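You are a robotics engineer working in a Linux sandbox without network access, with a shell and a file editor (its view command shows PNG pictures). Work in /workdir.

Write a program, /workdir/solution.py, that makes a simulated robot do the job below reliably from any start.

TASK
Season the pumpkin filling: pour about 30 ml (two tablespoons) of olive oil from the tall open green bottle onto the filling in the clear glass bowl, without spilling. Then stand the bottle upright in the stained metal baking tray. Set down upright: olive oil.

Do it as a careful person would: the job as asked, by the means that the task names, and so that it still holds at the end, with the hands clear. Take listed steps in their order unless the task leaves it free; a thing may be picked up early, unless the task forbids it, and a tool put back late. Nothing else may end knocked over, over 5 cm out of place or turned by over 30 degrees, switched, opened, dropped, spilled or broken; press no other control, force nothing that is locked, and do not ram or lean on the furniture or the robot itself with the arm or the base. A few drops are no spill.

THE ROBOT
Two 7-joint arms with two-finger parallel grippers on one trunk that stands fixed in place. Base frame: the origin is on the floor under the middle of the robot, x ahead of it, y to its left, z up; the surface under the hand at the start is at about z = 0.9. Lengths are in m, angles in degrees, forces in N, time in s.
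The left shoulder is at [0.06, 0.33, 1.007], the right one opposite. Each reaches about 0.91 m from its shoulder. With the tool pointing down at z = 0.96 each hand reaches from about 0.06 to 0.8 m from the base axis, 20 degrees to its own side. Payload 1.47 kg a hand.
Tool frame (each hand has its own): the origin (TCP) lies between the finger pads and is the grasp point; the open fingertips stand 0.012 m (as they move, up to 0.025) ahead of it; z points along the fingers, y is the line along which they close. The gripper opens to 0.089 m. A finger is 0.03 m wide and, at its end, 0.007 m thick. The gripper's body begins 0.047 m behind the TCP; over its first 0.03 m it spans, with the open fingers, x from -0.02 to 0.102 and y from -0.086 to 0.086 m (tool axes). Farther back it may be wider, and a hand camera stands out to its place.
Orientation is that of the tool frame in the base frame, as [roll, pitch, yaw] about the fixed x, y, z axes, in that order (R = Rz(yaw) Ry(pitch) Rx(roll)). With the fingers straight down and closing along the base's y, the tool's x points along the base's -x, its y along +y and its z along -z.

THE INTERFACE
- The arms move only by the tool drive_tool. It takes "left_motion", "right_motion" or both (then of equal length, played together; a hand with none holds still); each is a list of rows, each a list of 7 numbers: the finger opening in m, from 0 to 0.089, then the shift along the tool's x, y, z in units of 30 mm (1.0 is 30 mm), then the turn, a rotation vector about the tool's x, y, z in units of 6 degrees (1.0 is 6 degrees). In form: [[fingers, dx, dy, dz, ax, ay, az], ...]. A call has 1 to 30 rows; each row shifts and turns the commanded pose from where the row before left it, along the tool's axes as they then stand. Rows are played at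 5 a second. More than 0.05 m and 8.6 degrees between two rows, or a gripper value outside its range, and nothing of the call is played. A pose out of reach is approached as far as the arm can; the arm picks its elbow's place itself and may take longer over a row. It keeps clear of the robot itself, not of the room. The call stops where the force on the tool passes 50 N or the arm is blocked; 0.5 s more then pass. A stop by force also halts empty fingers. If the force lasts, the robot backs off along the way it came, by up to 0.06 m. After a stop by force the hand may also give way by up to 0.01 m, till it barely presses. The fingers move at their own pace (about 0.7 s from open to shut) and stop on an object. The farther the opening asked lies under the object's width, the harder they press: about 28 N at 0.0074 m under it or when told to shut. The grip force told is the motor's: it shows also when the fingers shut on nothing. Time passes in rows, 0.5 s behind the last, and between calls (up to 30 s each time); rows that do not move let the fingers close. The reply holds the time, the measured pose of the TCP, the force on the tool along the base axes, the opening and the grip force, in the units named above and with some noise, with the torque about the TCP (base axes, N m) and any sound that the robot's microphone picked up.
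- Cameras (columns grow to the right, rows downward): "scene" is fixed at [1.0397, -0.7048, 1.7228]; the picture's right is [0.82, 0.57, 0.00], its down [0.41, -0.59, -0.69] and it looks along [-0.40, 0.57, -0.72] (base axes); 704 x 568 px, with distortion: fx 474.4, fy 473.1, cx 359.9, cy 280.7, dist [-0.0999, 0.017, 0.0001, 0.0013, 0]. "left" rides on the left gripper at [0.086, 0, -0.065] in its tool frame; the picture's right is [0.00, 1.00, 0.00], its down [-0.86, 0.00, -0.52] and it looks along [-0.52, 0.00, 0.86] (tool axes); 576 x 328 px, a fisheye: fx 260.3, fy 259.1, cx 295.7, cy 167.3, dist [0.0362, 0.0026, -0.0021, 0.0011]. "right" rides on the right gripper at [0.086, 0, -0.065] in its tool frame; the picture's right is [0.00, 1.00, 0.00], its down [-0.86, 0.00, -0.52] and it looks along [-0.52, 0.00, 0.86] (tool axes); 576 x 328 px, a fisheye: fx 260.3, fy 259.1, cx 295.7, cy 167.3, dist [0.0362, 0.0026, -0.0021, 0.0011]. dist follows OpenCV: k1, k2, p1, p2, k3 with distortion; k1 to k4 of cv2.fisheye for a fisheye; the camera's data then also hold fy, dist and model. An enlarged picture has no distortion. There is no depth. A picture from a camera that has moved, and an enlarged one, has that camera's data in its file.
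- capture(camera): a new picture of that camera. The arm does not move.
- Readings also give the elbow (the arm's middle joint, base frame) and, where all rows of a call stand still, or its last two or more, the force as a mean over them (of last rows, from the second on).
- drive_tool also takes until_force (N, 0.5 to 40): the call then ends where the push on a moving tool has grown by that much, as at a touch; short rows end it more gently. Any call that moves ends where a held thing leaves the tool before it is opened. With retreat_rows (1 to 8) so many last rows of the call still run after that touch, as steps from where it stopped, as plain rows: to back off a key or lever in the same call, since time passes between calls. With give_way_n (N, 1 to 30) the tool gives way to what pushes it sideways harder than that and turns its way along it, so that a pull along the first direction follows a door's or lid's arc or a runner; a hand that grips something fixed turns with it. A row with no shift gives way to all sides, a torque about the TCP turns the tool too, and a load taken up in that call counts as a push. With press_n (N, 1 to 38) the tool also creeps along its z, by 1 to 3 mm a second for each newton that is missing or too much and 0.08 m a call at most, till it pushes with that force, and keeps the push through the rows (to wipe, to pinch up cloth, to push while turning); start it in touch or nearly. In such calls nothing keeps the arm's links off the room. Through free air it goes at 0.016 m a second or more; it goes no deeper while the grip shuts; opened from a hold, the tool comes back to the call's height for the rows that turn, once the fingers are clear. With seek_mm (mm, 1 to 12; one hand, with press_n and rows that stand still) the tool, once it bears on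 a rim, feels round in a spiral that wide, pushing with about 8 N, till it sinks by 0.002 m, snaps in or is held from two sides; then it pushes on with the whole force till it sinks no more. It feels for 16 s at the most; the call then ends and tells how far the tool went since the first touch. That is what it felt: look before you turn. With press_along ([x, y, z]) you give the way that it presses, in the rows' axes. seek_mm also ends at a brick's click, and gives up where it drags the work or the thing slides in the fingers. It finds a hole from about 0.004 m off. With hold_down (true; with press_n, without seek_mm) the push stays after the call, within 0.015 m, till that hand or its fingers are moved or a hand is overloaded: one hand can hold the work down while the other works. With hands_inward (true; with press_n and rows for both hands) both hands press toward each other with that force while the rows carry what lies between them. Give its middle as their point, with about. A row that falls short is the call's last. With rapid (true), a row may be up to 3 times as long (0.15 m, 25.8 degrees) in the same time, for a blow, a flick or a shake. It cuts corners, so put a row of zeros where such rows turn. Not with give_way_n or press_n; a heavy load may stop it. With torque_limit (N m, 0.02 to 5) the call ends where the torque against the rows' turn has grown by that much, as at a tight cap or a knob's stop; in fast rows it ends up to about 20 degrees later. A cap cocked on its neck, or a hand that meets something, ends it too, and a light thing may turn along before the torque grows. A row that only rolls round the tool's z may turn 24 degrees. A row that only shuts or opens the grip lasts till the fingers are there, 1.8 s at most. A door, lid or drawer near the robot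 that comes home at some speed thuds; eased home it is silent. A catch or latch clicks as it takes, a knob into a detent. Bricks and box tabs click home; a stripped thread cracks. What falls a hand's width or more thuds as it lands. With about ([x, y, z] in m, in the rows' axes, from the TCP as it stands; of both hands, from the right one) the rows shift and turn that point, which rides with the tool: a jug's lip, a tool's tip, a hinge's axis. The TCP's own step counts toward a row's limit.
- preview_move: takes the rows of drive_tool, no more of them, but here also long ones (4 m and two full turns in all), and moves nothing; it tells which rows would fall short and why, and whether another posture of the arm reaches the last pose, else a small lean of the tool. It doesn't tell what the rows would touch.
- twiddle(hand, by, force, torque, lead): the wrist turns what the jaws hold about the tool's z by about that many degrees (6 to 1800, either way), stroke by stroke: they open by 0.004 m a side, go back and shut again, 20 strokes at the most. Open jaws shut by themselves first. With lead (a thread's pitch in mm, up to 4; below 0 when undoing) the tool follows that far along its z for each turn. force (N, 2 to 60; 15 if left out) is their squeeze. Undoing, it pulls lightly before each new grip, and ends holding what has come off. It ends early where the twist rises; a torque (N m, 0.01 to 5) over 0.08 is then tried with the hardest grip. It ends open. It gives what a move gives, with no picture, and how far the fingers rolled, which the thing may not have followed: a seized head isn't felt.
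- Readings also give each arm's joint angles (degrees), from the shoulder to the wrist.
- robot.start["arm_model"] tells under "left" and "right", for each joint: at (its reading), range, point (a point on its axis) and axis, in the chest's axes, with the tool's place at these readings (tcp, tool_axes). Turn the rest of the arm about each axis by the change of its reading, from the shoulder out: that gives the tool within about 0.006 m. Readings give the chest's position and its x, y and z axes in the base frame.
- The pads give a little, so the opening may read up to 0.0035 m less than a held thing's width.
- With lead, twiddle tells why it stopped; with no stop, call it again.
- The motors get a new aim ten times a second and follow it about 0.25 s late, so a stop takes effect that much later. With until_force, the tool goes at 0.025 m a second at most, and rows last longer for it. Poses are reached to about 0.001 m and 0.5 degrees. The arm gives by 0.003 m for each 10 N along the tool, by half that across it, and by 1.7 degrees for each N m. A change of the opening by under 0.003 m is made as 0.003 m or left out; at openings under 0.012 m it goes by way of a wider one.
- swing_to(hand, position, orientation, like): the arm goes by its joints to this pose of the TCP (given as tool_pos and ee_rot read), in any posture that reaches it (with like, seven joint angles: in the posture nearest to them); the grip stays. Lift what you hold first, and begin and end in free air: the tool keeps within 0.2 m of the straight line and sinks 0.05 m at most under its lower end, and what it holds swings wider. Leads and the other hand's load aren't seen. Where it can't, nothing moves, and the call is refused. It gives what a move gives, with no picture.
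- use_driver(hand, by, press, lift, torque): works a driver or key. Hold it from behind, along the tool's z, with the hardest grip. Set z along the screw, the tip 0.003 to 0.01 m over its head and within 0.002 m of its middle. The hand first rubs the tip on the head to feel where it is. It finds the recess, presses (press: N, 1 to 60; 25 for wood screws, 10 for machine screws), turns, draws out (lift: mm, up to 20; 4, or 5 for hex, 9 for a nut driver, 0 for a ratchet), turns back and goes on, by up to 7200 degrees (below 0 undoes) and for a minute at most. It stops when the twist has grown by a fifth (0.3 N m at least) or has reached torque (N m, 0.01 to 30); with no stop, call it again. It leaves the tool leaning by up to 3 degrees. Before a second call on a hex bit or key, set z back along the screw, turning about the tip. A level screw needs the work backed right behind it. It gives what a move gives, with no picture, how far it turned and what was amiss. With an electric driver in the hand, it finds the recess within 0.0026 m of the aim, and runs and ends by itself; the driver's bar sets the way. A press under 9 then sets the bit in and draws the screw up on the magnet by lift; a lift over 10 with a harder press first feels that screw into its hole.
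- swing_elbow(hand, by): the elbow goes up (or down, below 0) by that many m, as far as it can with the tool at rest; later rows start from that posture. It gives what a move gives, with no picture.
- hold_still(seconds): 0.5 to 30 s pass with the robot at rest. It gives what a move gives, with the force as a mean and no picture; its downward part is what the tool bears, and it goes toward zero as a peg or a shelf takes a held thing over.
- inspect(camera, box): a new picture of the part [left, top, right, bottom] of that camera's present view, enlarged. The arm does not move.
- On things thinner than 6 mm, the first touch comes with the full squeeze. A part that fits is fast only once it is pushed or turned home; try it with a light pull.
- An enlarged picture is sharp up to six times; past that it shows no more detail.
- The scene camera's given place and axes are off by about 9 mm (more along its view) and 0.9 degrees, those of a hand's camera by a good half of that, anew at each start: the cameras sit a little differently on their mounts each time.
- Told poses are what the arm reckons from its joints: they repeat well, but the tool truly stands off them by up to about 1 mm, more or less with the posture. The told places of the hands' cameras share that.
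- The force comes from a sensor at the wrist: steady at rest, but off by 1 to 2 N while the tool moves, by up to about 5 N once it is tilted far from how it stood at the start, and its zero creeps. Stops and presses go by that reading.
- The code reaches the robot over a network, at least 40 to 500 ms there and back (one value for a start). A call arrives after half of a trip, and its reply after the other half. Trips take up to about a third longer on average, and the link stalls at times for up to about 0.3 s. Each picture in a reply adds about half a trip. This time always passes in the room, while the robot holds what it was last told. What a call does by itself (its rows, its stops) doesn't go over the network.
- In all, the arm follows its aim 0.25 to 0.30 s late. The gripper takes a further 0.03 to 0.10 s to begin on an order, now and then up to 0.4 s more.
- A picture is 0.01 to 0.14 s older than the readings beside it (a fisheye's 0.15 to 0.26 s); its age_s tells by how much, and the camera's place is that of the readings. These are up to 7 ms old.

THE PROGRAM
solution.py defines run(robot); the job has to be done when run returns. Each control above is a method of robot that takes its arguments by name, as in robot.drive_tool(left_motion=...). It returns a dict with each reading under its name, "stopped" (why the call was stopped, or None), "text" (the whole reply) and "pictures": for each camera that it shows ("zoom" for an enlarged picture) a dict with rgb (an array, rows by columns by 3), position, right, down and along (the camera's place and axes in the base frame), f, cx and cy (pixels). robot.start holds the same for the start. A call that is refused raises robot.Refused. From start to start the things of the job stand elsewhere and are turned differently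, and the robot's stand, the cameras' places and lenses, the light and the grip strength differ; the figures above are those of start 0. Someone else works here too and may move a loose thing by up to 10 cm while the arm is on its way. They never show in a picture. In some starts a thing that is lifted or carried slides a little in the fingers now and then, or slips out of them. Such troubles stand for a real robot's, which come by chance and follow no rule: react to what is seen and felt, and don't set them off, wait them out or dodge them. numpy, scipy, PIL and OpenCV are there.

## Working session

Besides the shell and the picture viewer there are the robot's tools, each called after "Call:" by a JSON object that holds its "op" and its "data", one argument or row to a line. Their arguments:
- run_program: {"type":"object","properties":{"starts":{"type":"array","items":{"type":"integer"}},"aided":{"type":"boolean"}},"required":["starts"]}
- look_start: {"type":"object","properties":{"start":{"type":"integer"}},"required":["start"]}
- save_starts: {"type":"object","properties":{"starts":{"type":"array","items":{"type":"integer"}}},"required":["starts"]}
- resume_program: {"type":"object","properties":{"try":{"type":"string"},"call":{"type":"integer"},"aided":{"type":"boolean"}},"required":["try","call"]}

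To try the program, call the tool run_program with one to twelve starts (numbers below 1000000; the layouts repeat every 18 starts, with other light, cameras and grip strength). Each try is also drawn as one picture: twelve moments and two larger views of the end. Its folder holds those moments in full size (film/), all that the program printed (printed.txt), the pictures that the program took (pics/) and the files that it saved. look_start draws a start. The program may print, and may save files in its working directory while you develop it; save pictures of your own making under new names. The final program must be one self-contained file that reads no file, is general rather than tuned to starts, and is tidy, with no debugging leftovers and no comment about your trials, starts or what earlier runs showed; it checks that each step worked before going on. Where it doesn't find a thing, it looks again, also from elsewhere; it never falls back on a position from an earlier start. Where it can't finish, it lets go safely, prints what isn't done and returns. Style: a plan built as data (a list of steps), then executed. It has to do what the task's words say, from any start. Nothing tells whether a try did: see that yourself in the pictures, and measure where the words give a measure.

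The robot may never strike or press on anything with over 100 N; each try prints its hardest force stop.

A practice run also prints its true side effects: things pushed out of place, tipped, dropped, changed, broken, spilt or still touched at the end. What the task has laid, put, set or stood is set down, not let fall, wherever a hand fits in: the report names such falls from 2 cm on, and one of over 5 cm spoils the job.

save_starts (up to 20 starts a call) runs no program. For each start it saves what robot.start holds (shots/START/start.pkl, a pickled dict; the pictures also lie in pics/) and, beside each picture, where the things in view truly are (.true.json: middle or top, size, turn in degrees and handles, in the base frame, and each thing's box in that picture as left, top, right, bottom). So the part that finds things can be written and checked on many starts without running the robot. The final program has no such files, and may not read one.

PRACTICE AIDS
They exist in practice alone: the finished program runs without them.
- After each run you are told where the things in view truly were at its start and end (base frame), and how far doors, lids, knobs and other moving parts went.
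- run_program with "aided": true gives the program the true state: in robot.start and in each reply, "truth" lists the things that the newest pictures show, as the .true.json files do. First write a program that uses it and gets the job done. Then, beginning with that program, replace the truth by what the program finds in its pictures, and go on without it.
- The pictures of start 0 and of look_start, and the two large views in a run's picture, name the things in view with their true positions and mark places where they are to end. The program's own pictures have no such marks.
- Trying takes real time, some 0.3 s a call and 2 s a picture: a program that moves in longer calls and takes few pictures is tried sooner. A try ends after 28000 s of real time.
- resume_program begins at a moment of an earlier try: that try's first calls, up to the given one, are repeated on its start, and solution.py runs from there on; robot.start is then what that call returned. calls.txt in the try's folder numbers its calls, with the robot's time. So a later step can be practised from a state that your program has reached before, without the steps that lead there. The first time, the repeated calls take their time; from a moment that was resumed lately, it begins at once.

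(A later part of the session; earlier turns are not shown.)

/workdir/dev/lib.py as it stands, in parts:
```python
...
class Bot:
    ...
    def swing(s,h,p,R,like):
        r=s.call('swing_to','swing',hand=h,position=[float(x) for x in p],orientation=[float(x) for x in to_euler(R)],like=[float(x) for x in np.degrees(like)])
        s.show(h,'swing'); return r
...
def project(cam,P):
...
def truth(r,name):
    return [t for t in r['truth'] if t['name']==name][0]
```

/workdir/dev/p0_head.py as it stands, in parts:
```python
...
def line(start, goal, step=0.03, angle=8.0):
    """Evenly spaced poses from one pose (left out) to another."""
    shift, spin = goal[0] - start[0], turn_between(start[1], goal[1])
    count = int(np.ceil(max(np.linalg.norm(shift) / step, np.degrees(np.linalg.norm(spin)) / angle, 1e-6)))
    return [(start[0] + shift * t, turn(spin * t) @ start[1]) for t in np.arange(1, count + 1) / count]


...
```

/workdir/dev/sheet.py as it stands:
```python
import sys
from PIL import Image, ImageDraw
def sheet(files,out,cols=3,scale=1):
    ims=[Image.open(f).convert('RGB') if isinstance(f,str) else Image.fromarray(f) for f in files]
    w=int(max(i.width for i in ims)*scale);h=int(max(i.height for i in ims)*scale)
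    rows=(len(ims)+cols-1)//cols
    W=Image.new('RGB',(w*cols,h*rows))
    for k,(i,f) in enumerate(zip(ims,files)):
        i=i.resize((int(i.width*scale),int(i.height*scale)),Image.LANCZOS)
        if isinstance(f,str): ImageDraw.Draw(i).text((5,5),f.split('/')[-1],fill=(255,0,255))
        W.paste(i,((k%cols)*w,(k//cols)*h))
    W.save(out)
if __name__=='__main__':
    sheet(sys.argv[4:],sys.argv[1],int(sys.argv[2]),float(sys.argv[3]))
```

Call:
{"op": "run_program", "data": {
  "starts": [58],
  "aided": true
}}

```text
start 58: the program ran to its end; ended at 277 s after 144 calls; force stops 0; side effects: none; picture: runs/005_start58/film.png
truly, at the start (base frame, m): olive oil bottle middle [0.434, -0.065, 1.044], turned 70.0 degrees; glass mixing bowl middle [0.703, 0.102, 0.951], turned -90.0 degrees; baking tray top [0.689, -0.26, 0.902], turned -89.0 degrees; lid middle [0.4, -0.3, 0.91], turned -90.0 degrees; pumpkin filling middle [0.698, 0.101, 0.932]
truly, at the end (base frame, m): olive oil bottle middle [0.69, -0.26, 1.046], turned 44.0 degrees; glass mixing bowl middle [0.703, 0.102, 0.951], turned -90.0 degrees; baking tray top [0.689, -0.26, 0.902], turned -89.0 degrees; stained baking tray middle [0.689, -0.26, 0.912], turned -89.0 degrees; lid middle [0.4, -0.3, 0.91], turned -90.0 degrees; piece of pasta dough middle [0.569, -0.58, 0.916]; pumpkin filling middle [0.698, 0.101, 0.932]; burnt pumpkin scrap middle [0.782, -0.126, 0.904], turned -90.0 degrees; piece of pasta dough middle [0.688, -0.595, 0.917]; bamboo chopping board middle [0.775, 0.417, 0.912], turned -90.0 degrees; leaf print tea towel middle [0.755, 0.461, 0.901], its own corners [[0.443, 0.654, 0.901], [0.468, 0.234, 0.901], [1.067, 0.269, 0.901], [1.042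, 0.688, 0.901]], 100% lying open; wooden spice dish middle [0.833, 0.327, 0.932], turned -90.0 degrees; tablespoon middle [0.925, -0.26, 0.909], turned -86.0 degrees; egg middle [0.816, -0.618, 0.928], turned 107.0 degrees; piece of pasta dough middle [0.573, -0.683, 0.916]; piece of pasta dough middle [0.682, -0.689, 0.917]
  weigh 0 24.9 [0.21, 1.59, -7.36] [0.13, -0.04, -0.04]
0 81 4 28.9 [-89.7, -9.2, -0.2] [0.55, 0.102, 1.062]
   dwell 4.600000000000001
  weigh 1 40.6 [0.52, 1.59, -7.21] [0.13, -0.05, 0.01]
1 82 4 44.5 [-90.4, -8.0, 0.1] [0.549, 0.102, 1.062]
   dwell 4.700000000000003
  weigh 2 56.3 [0.65, 1.52, -7.25] [0.13, -0.04, 0.02]
2 83 4 60.3 [-90.0, -7.1, -0.2] [0.549, 0.102, 1.062]
   dwell 4.6000000000000085
  weigh 3 72.0 [0.34, 1.58, -7.21] [0.12, -0.04, -0.02]
3 84 2 75.9 [-90.3, -6.0, 0.1] [0.549, 0.101, 1.062]
   dwell 2.6999999999999886
  weigh 4 85.6 [0.33, 1.55, -7.25] [0.13, -0.04, -0.03]
4 84 2 89.5 [-90.1, -6.2, 0.2] [0.55, 0.102, 1.062]
   dwell 2.700000000000003
  weigh 5 99.2 [0.34, 1.78, -7.22] [0.15, -0.04, -0.03]
5 84 8 103.3 [-90.3, -6.2, -0.2] [0.549, 0.1, 1.062]
   dwell 8.600000000000009
  weigh 6 119.1 [0.45, 1.71, -6.98] [0.1, -0.05, 0.01]
6 84 25 123.2 [-90.2, -5.9, -0.3] [0.549, 0.101, 1.063]
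   dwell 25.60000000000001
  weigh 7 155.8 [0.56, 1.74, -6.8] [0.1, -0.04, 0.03]
7 85 2 159.8 [-90.3, -5.3, 0.1] [0.55, 0.102, 1.062]
   dwell 2.5999999999999943
  weigh 8 169.4 [0.59, 1.55, -6.71] [0.05, -0.05, 0.02]
8 85 2 173.3 [-90.1, -5.4, -0.2] [0.55, 0.101, 1.062]
   dwell 2.6999999999999886
  weigh 9 183.0 [0.3, 1.58, -6.94] [0.09, -0.05, 0.0]
9 86 2 186.9 [-90.1, -3.8, -0.2] [0.549, 0.101, 1.062]
   dwell 2.799999999999983
  weigh 10 196.9 [0.55, 1.6, -6.88] [0.09, -0.05, 0.03]
10 86 2 200.8 [-90.2, -3.9, 0.0] [0.549, 0.101, 1.062]
   dwell 2.6999999999999886
  weigh 11 210.5 [0.44, 1.74, -6.81] [0.1, -0.05, 0.02]
11 87 2 214.4 [-89.9, -2.9, 0.1] [0.55, 0.101, 1.061]
   dwell 2.6999999999999886
  weigh 12 224.1 [0.36, 1.67, -6.69] [0.09, -0.04, -0.01]
12 88 2 228.2 [-90.2, -1.9, 0.0] [0.549, 0.101, 1.061]
   dwell 2.6000000000000227
  weigh 13 237.9 [0.6, 1.31, -6.35] [0.07, -0.04, 0.04]
13 89 2 242.0 [-89.9, -0.9, 0.0] [0.549, 0.102, 1.06]
   dwell 2.5999999999999943
  weigh 14 251.8 [0.69, 1.54, -6.32] [0.11, -0.04, 0.02]
14 90 2 255.8 [-89.9, -0.3, 0.1] [0.55, 0.102, 1.06]
   dwell 2.599999999999966
  weigh 15 265.5 [0.53, 1.75, -5.9] [0.08, -0.03, 0.01]
STOPPED drive_tool set stopped in row 11 (right hand): the force on the tool changed by as much as was asked; the commanded pose now lies on the row's line, as far along as the tool got
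```

```bash
cd /workdir; cat > dev/pick.py <<'EOF'
import pickle,sys
from sheet import sheet
def pics(run,pred):
    L=pickle.load(open(run+'/log.pkl','rb'))
    return [(tag,p,now) for name,tag,k,r,now in L if pred(tag) for p in r.get('pictures',{}).values()]
EOF
cd dev; python3 -c "
from pick import *
run='../runs/005_start58'
P=pics(run,lambda t:t in('near','whole','level 0','hand 0','level 7','hand 7','hand 15','level 15'))
print([(t,p['rgb'].shape,p['f']) for t,p,n in P])
sheet([p['rgb'] for t,p,n in P if p['rgb'].shape[0]>400],'../pics/a.png',3)
P=pics(run,lambda t:t.startswith('stream'))
sheet([p['rgb'] for t,p,n in P],'../pics/b.png',8,0.42)
"
```

```text
[('near', (328, 576, 3), 260.3), ('near', (576, 576, 3), 377.4), ('whole', (576, 576, 3), 369.9), ('level 0', (576, 576, 3), 1205.7), ('hand 0', (328, 576, 3), 260.3), ('level 7', (576, 576, 3), 1205.7), ('hand 7', (328, 576, 3), 260.3), ('level 15', (576, 576, 3), 1205.7), ('hand 15', (328, 576, 3), 260.3)]
```

View /workdir/pics/a.png

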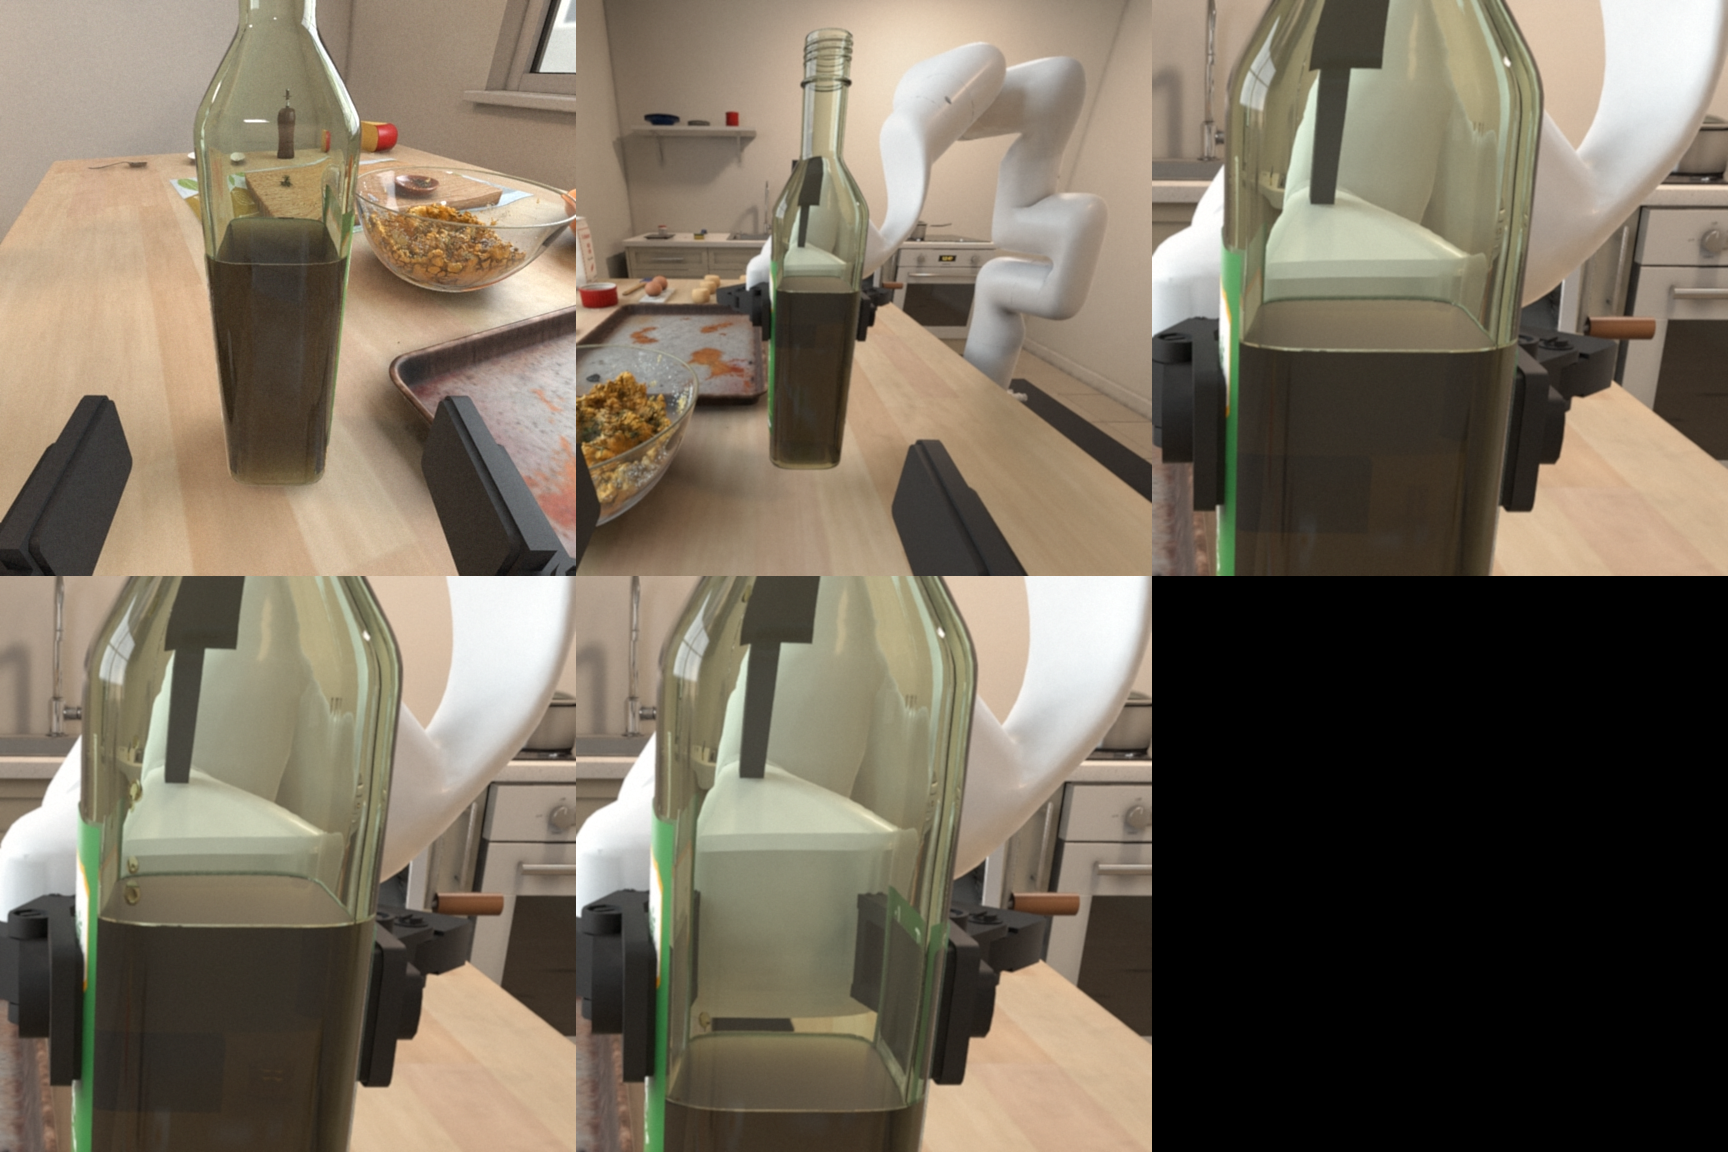

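View /workdir/pics/b.png

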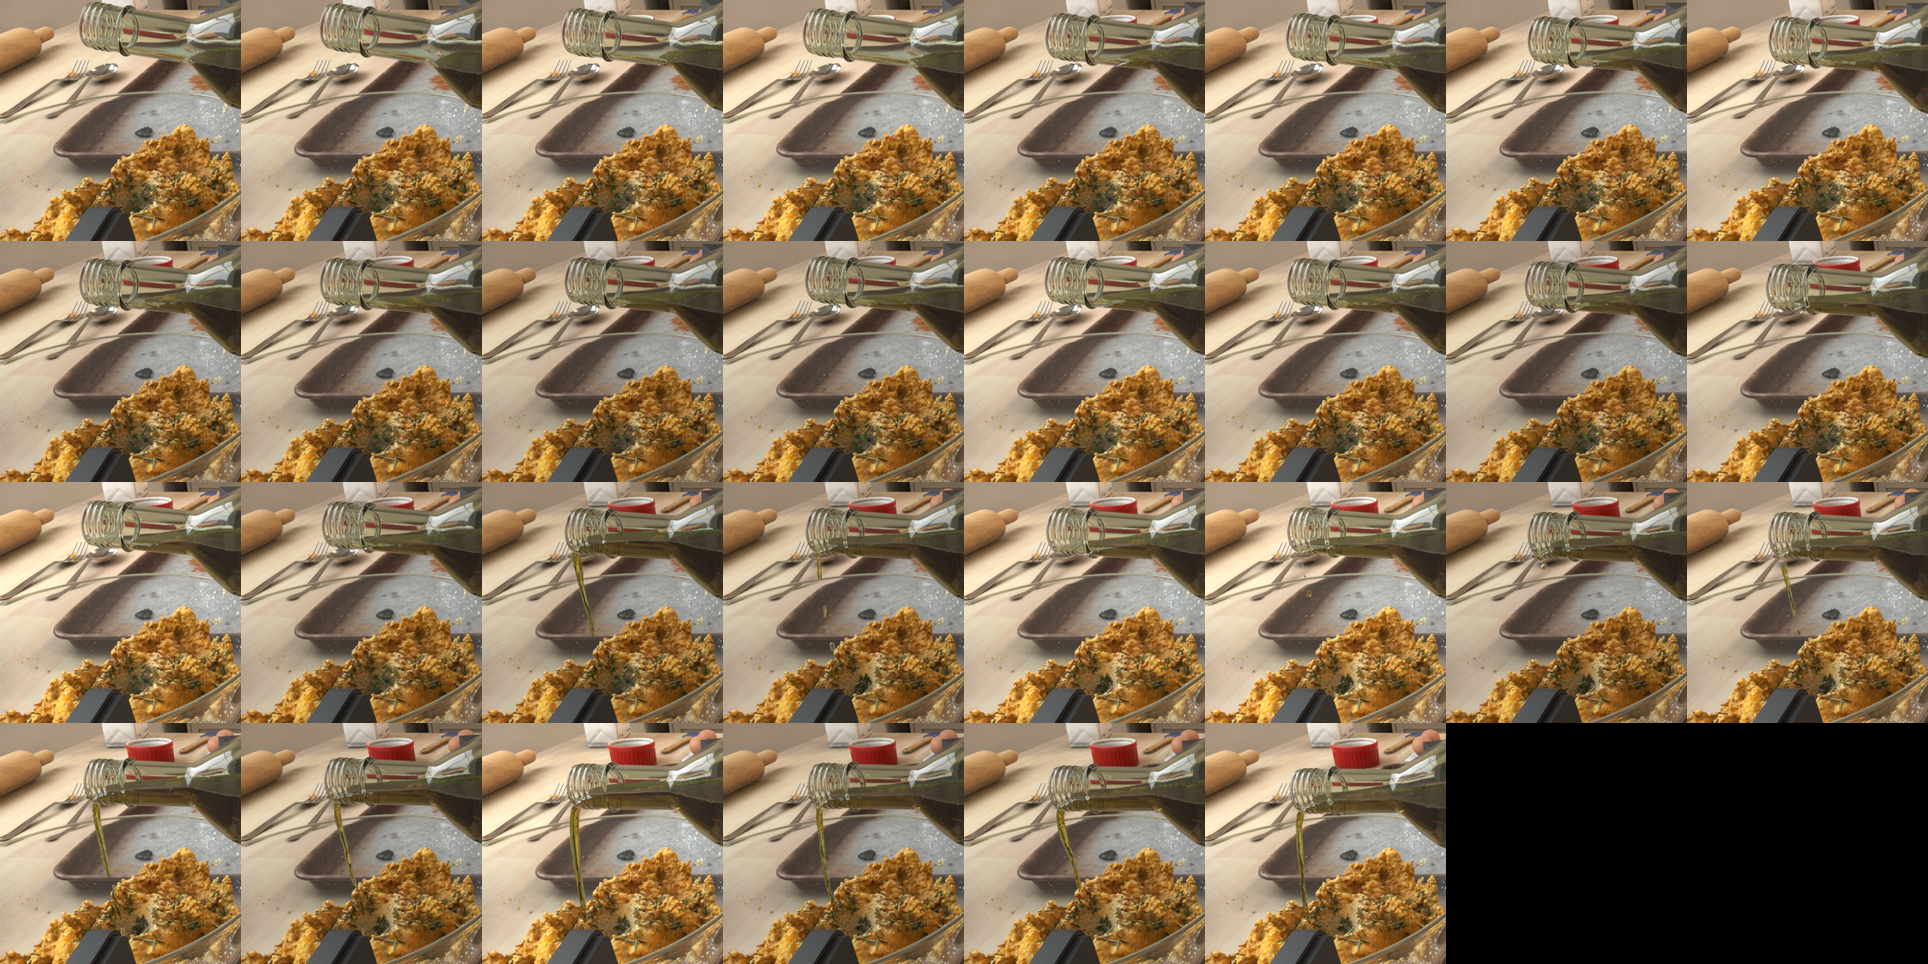

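```bash
cd /workdir; ls -ld --time-style=full-iso runs/*; ls -l --time-style=full-iso runs/005_start58/ runs/005_start58/pics | head -20; cd dev; python3 -c "
from pick import *
import numpy as np
exec(open('kin.py').read()); exec(open('lib.py').read())
import cv2
run='../runs/005_start58'
P=pics(run,lambda t:t.startswith('level'))
for t,p,n in P:
    T=truth(n,'olive oil bottle'); c=np.array(T['centre'])
    tcp=np.array(n['right_tool_pos'])
    hs=np.arange(0.08,0.19,0.0001); xs=np.linspace(-0.012,0.012,25)
    X=np.stack([tcp[0]+xs[None]+0*hs[:,None], 0*xs[None]+0*hs[:,None]+tcp[1]+0.029, tcp[2]-0.125+hs[:,None]+0*xs[None]],-1)
    uv=project(p,X.reshape(-1,3)).reshape(len(hs),len(xs),2).astype(np.float32)
    g=cv2.remap(p['rgb'].astype(np.float32).mean(2),uv[...,0],uv[...,1],cv2.INTER_LINEAR).mean(1)
    from scipy.ndimage import gaussian_filter1d as G
    r=G(g,2)-G(g,12); k=np.argmax(r*(G(np.roll(g,25),5)<75))
    print(t,round(hs[k]*1000,1),np.round((c-tcp)*1000,1),n['right_mean force'][2])
"
```

```text
drwxr-xr-x 4 agent agent 4096 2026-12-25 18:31:46.737239831 +0000 runs/002_start0
drwxr-xr-x 4 agent agent 4096 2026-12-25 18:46:40.905277546 +0000 runs/003_start4
drwxr-xr-x 4 agent agent 4096 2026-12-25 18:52:20.581291873 +0000 runs/004_start22
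drwxr-xr-x 4 agent agent 4096 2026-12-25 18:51:43.869290324 +0000 runs/004_start4
drwxr-xr-x 4 agent agent 4096 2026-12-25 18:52:49.025293073 +0000 runs/004_start40
drwxr-xr-x 4 agent agent 4096 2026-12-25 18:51:39.665290147 +0000 runs/004_start58
drwxr-xr-x 4 agent agent 4096 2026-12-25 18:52:24.337292031 +0000 runs/004_start76
drwxr-xr-x 4 agent agent 4096 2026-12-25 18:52:27.745292175 +0000 runs/004_start94
drwxr-xr-x 4 agent agent 4096 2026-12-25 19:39:08.129410290 +0000 runs/005_start58
runs/005_start58/:
total 60024
-rw-r--r-- 1 agent agent     2935 1970-01-01 00:00:00.000000000 +0000 calls.txt
drwxr-xr-x 2 agent agent     4096 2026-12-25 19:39:08.053410287 +0000 film
-rw-r--r-- 1 agent agent  1383198 1970-01-01 00:00:00.000000000 +0000 film.png
-rw-r--r-- 1 agent agent 60050914 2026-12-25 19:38:06.277407682 +0000 log.pkl
drwxr-xr-x 2 agent agent     4096 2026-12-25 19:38:06.172984232 +0000 pics
-rw-r--r-- 1 agent agent     2298 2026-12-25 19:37:56.511731671 +0000 printed.txt
-rw-r--r-- 1 agent agent     8583 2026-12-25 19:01:49.087095910 +0000 solution.py

runs/005_start58/pics:
total 29084
-rw-r--r-- 1 agent agent    272 1970-01-01 00:00:00.000000000 +0000 000_left.json
-rw-r--r-- 1 agent agent 254565 1970-01-01 00:00:00.000000000 +0000 000_left.png
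-rw-r--r-- 1 agent agent    270 1970-01-01 00:00:00.000000000 +0000 000_right.json
-rw-r--r-- 1 agent agent 302245 1970-01-01 00:00:00.000000000 +0000 000_right.png
-rw-r--r-- 1 agent agent    274 1970-01-01 00:00:00.000000000 +0000 000_scene.json
-rw-r--r-- 1 agent agent 543925 1970-01-01 00:00:00.000000000 +0000 000_scene.png
-rw-r--r-- 1 agent agent    277 1970-01-01 00:00:00.000000000 +0000 008_right.json
-rw-r--r-- 1 agent agent 298375 1970-01-01 00:00:00.000000000 +0000 008_right.png
level 0 153.4 [ 0.5 -0.4 18.4] -7.36
level 1 153.2 [-0.1 -0.8 18.5] -7.21
level 2 153.2 [ 0.5  0.  18.7] -7.25
level 3 153.4 [-0.2 -1.1 19.1] -7.21
level 4 153.3 [-0.1 -1.  18.8] -7.25
level 5 153.4 [-0.3 -0.3 18.7] -7.22
level 6 153.4 [ 0.  -0.3 18.9] -6.98
level 7 153.3 [ 0.6 -0.9 19. ] -6.8
level 8 153.2 [ 0.5 -0.4 18.7] -6.71
level 9 153.3 [ 0.  -0.1 18.8] -6.94
level 10 149.8 [ 0.7 -0.3 18.7] -6.88
level 11 148.5 [ 0.4 -0.3 19. ] -6.81
level 12 142.9 [-0.2 -0.2 18.7] -6.69
level 13 134.0 [-0.3 -0.9 18.3] -6.35
level 14 123.5 [ 0.4 -0.7 18.6] -6.32
level 15 113.0 [ 0.  -0.8 18.3] -5.9
```

```bash
cd /workdir/dev; python3 -c "
from pick import *
run='../runs/005_start58'
P=pics(run,lambda t:t in('hand 0','hand 10','hand 12','hand 14'))
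sheet([p['rgb'] for t,p,n in P],'../pics/a.png',2,1.6)
"
```

```text
(no output)
```

View /workdir/pics/a.png

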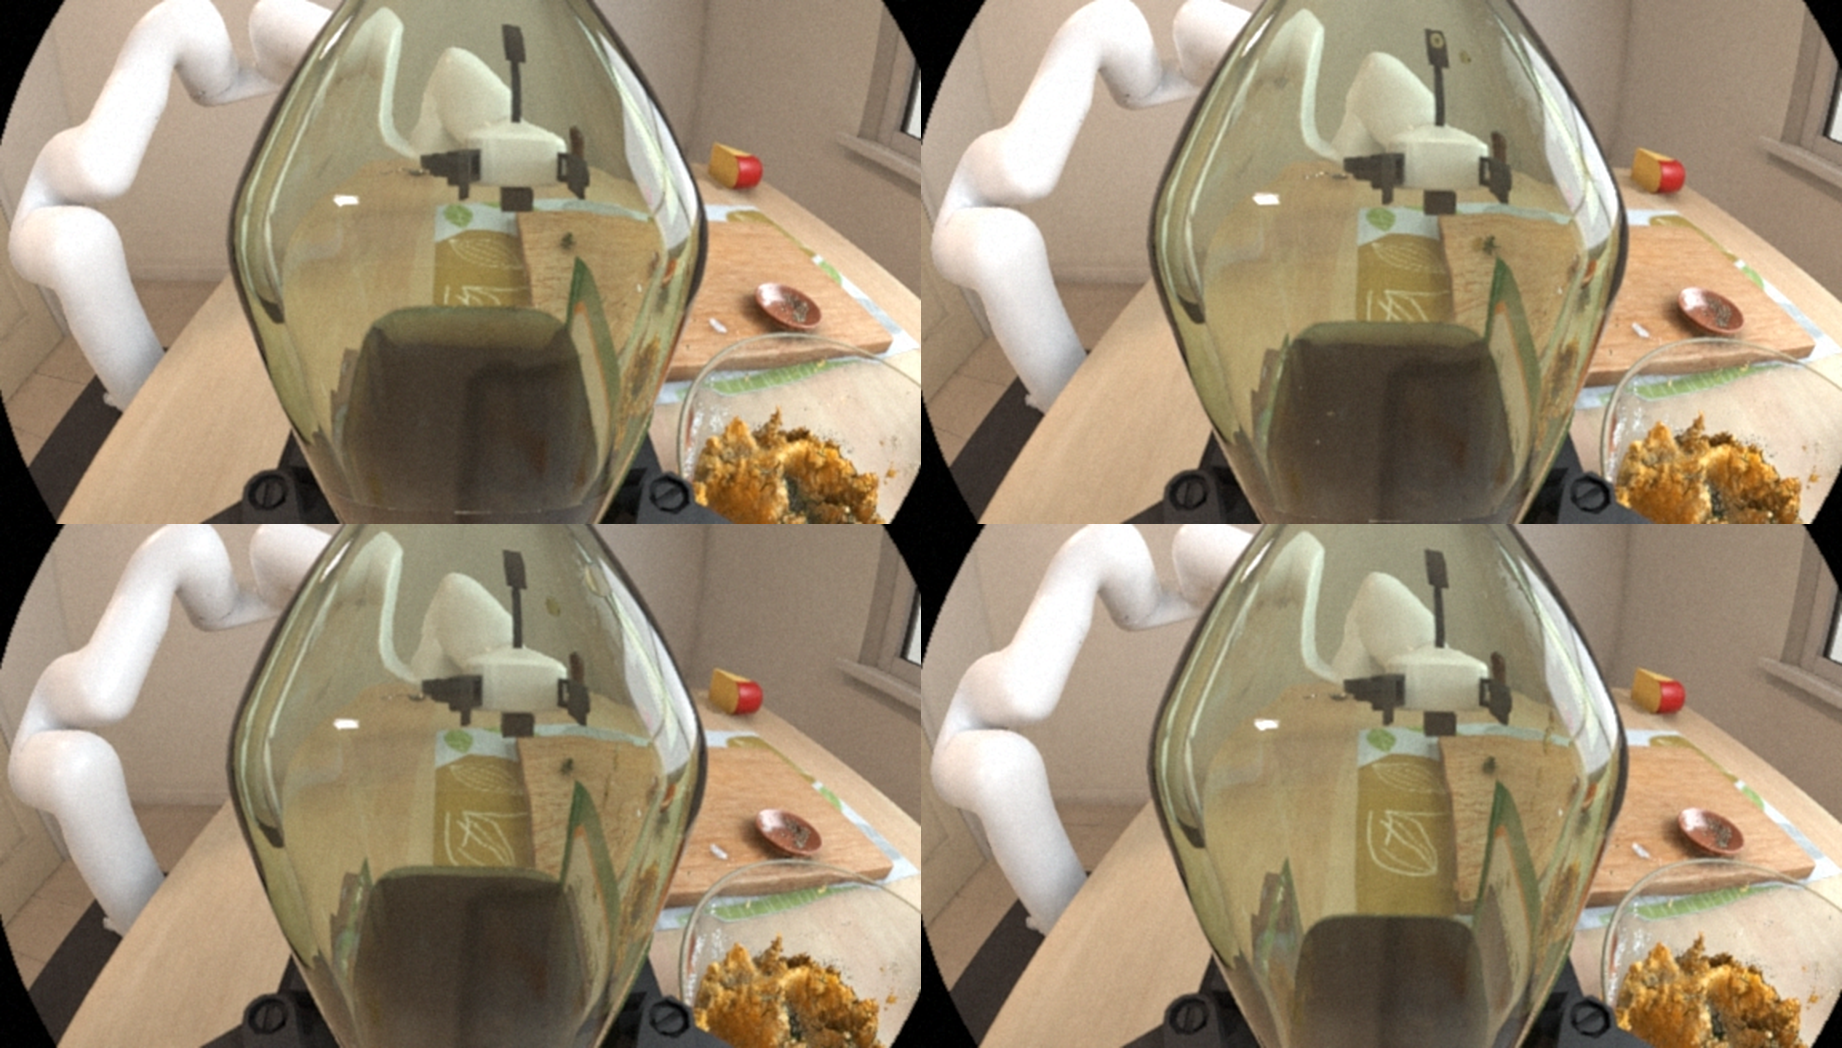

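```bash
cd /workdir/dev; cat > prof.py <<'EOF'
from pick import *
import numpy as np, cv2
exec(open('kin.py').read()); exec(open('lib.py').read())
run='../runs/005_start58'
ims=[]
for t,p,n in pics(run,lambda t:t in('whole','near','end')):
    if 'model' in p: continue
    c=np.array(truth(n,'olive oil bottle')['centre'])
    v=c-p['position']; v[2]=0; v/=np.linalg.norm(v); s=np.cross(v,[0,0,1])
    if t=='whole': s=np.array([-1.,0,0])
    H,X=np.meshgrid(np.arange(0.30,-0.02,-0.00025),np.arange(-0.05,0.05,0.00025),indexing='ij')
    P=c+X[...,None]*s+(H[...,None]-0.144)*np.array([0,0,1])
    uv=project(p,P.reshape(-1,3)).reshape(*H.shape,2).astype(np.float32)
    im=cv2.remap(p['rgb'],uv[...,0],uv[...,1],cv2.INTER_CUBIC)
    for h in range(0,300,10):
        y=int((300-h)*4); cv2.line(im,(0,y),(40,y),(255,0,0),1); cv2.line(im,(360,y),(400,y),(255,0,0),1); cv2.putText(im,str(h),(0,y-2),0,0.4,(0,0,255))
    for x in range(-40,41,10):
        for y in range(0,1280,8): im[y,200+x*4]=(255,0,255)
    ims.append(im)
sheet(ims,'../pics/a.png',3)
EOF
python3 prof.py
```

```text
(no output)
```

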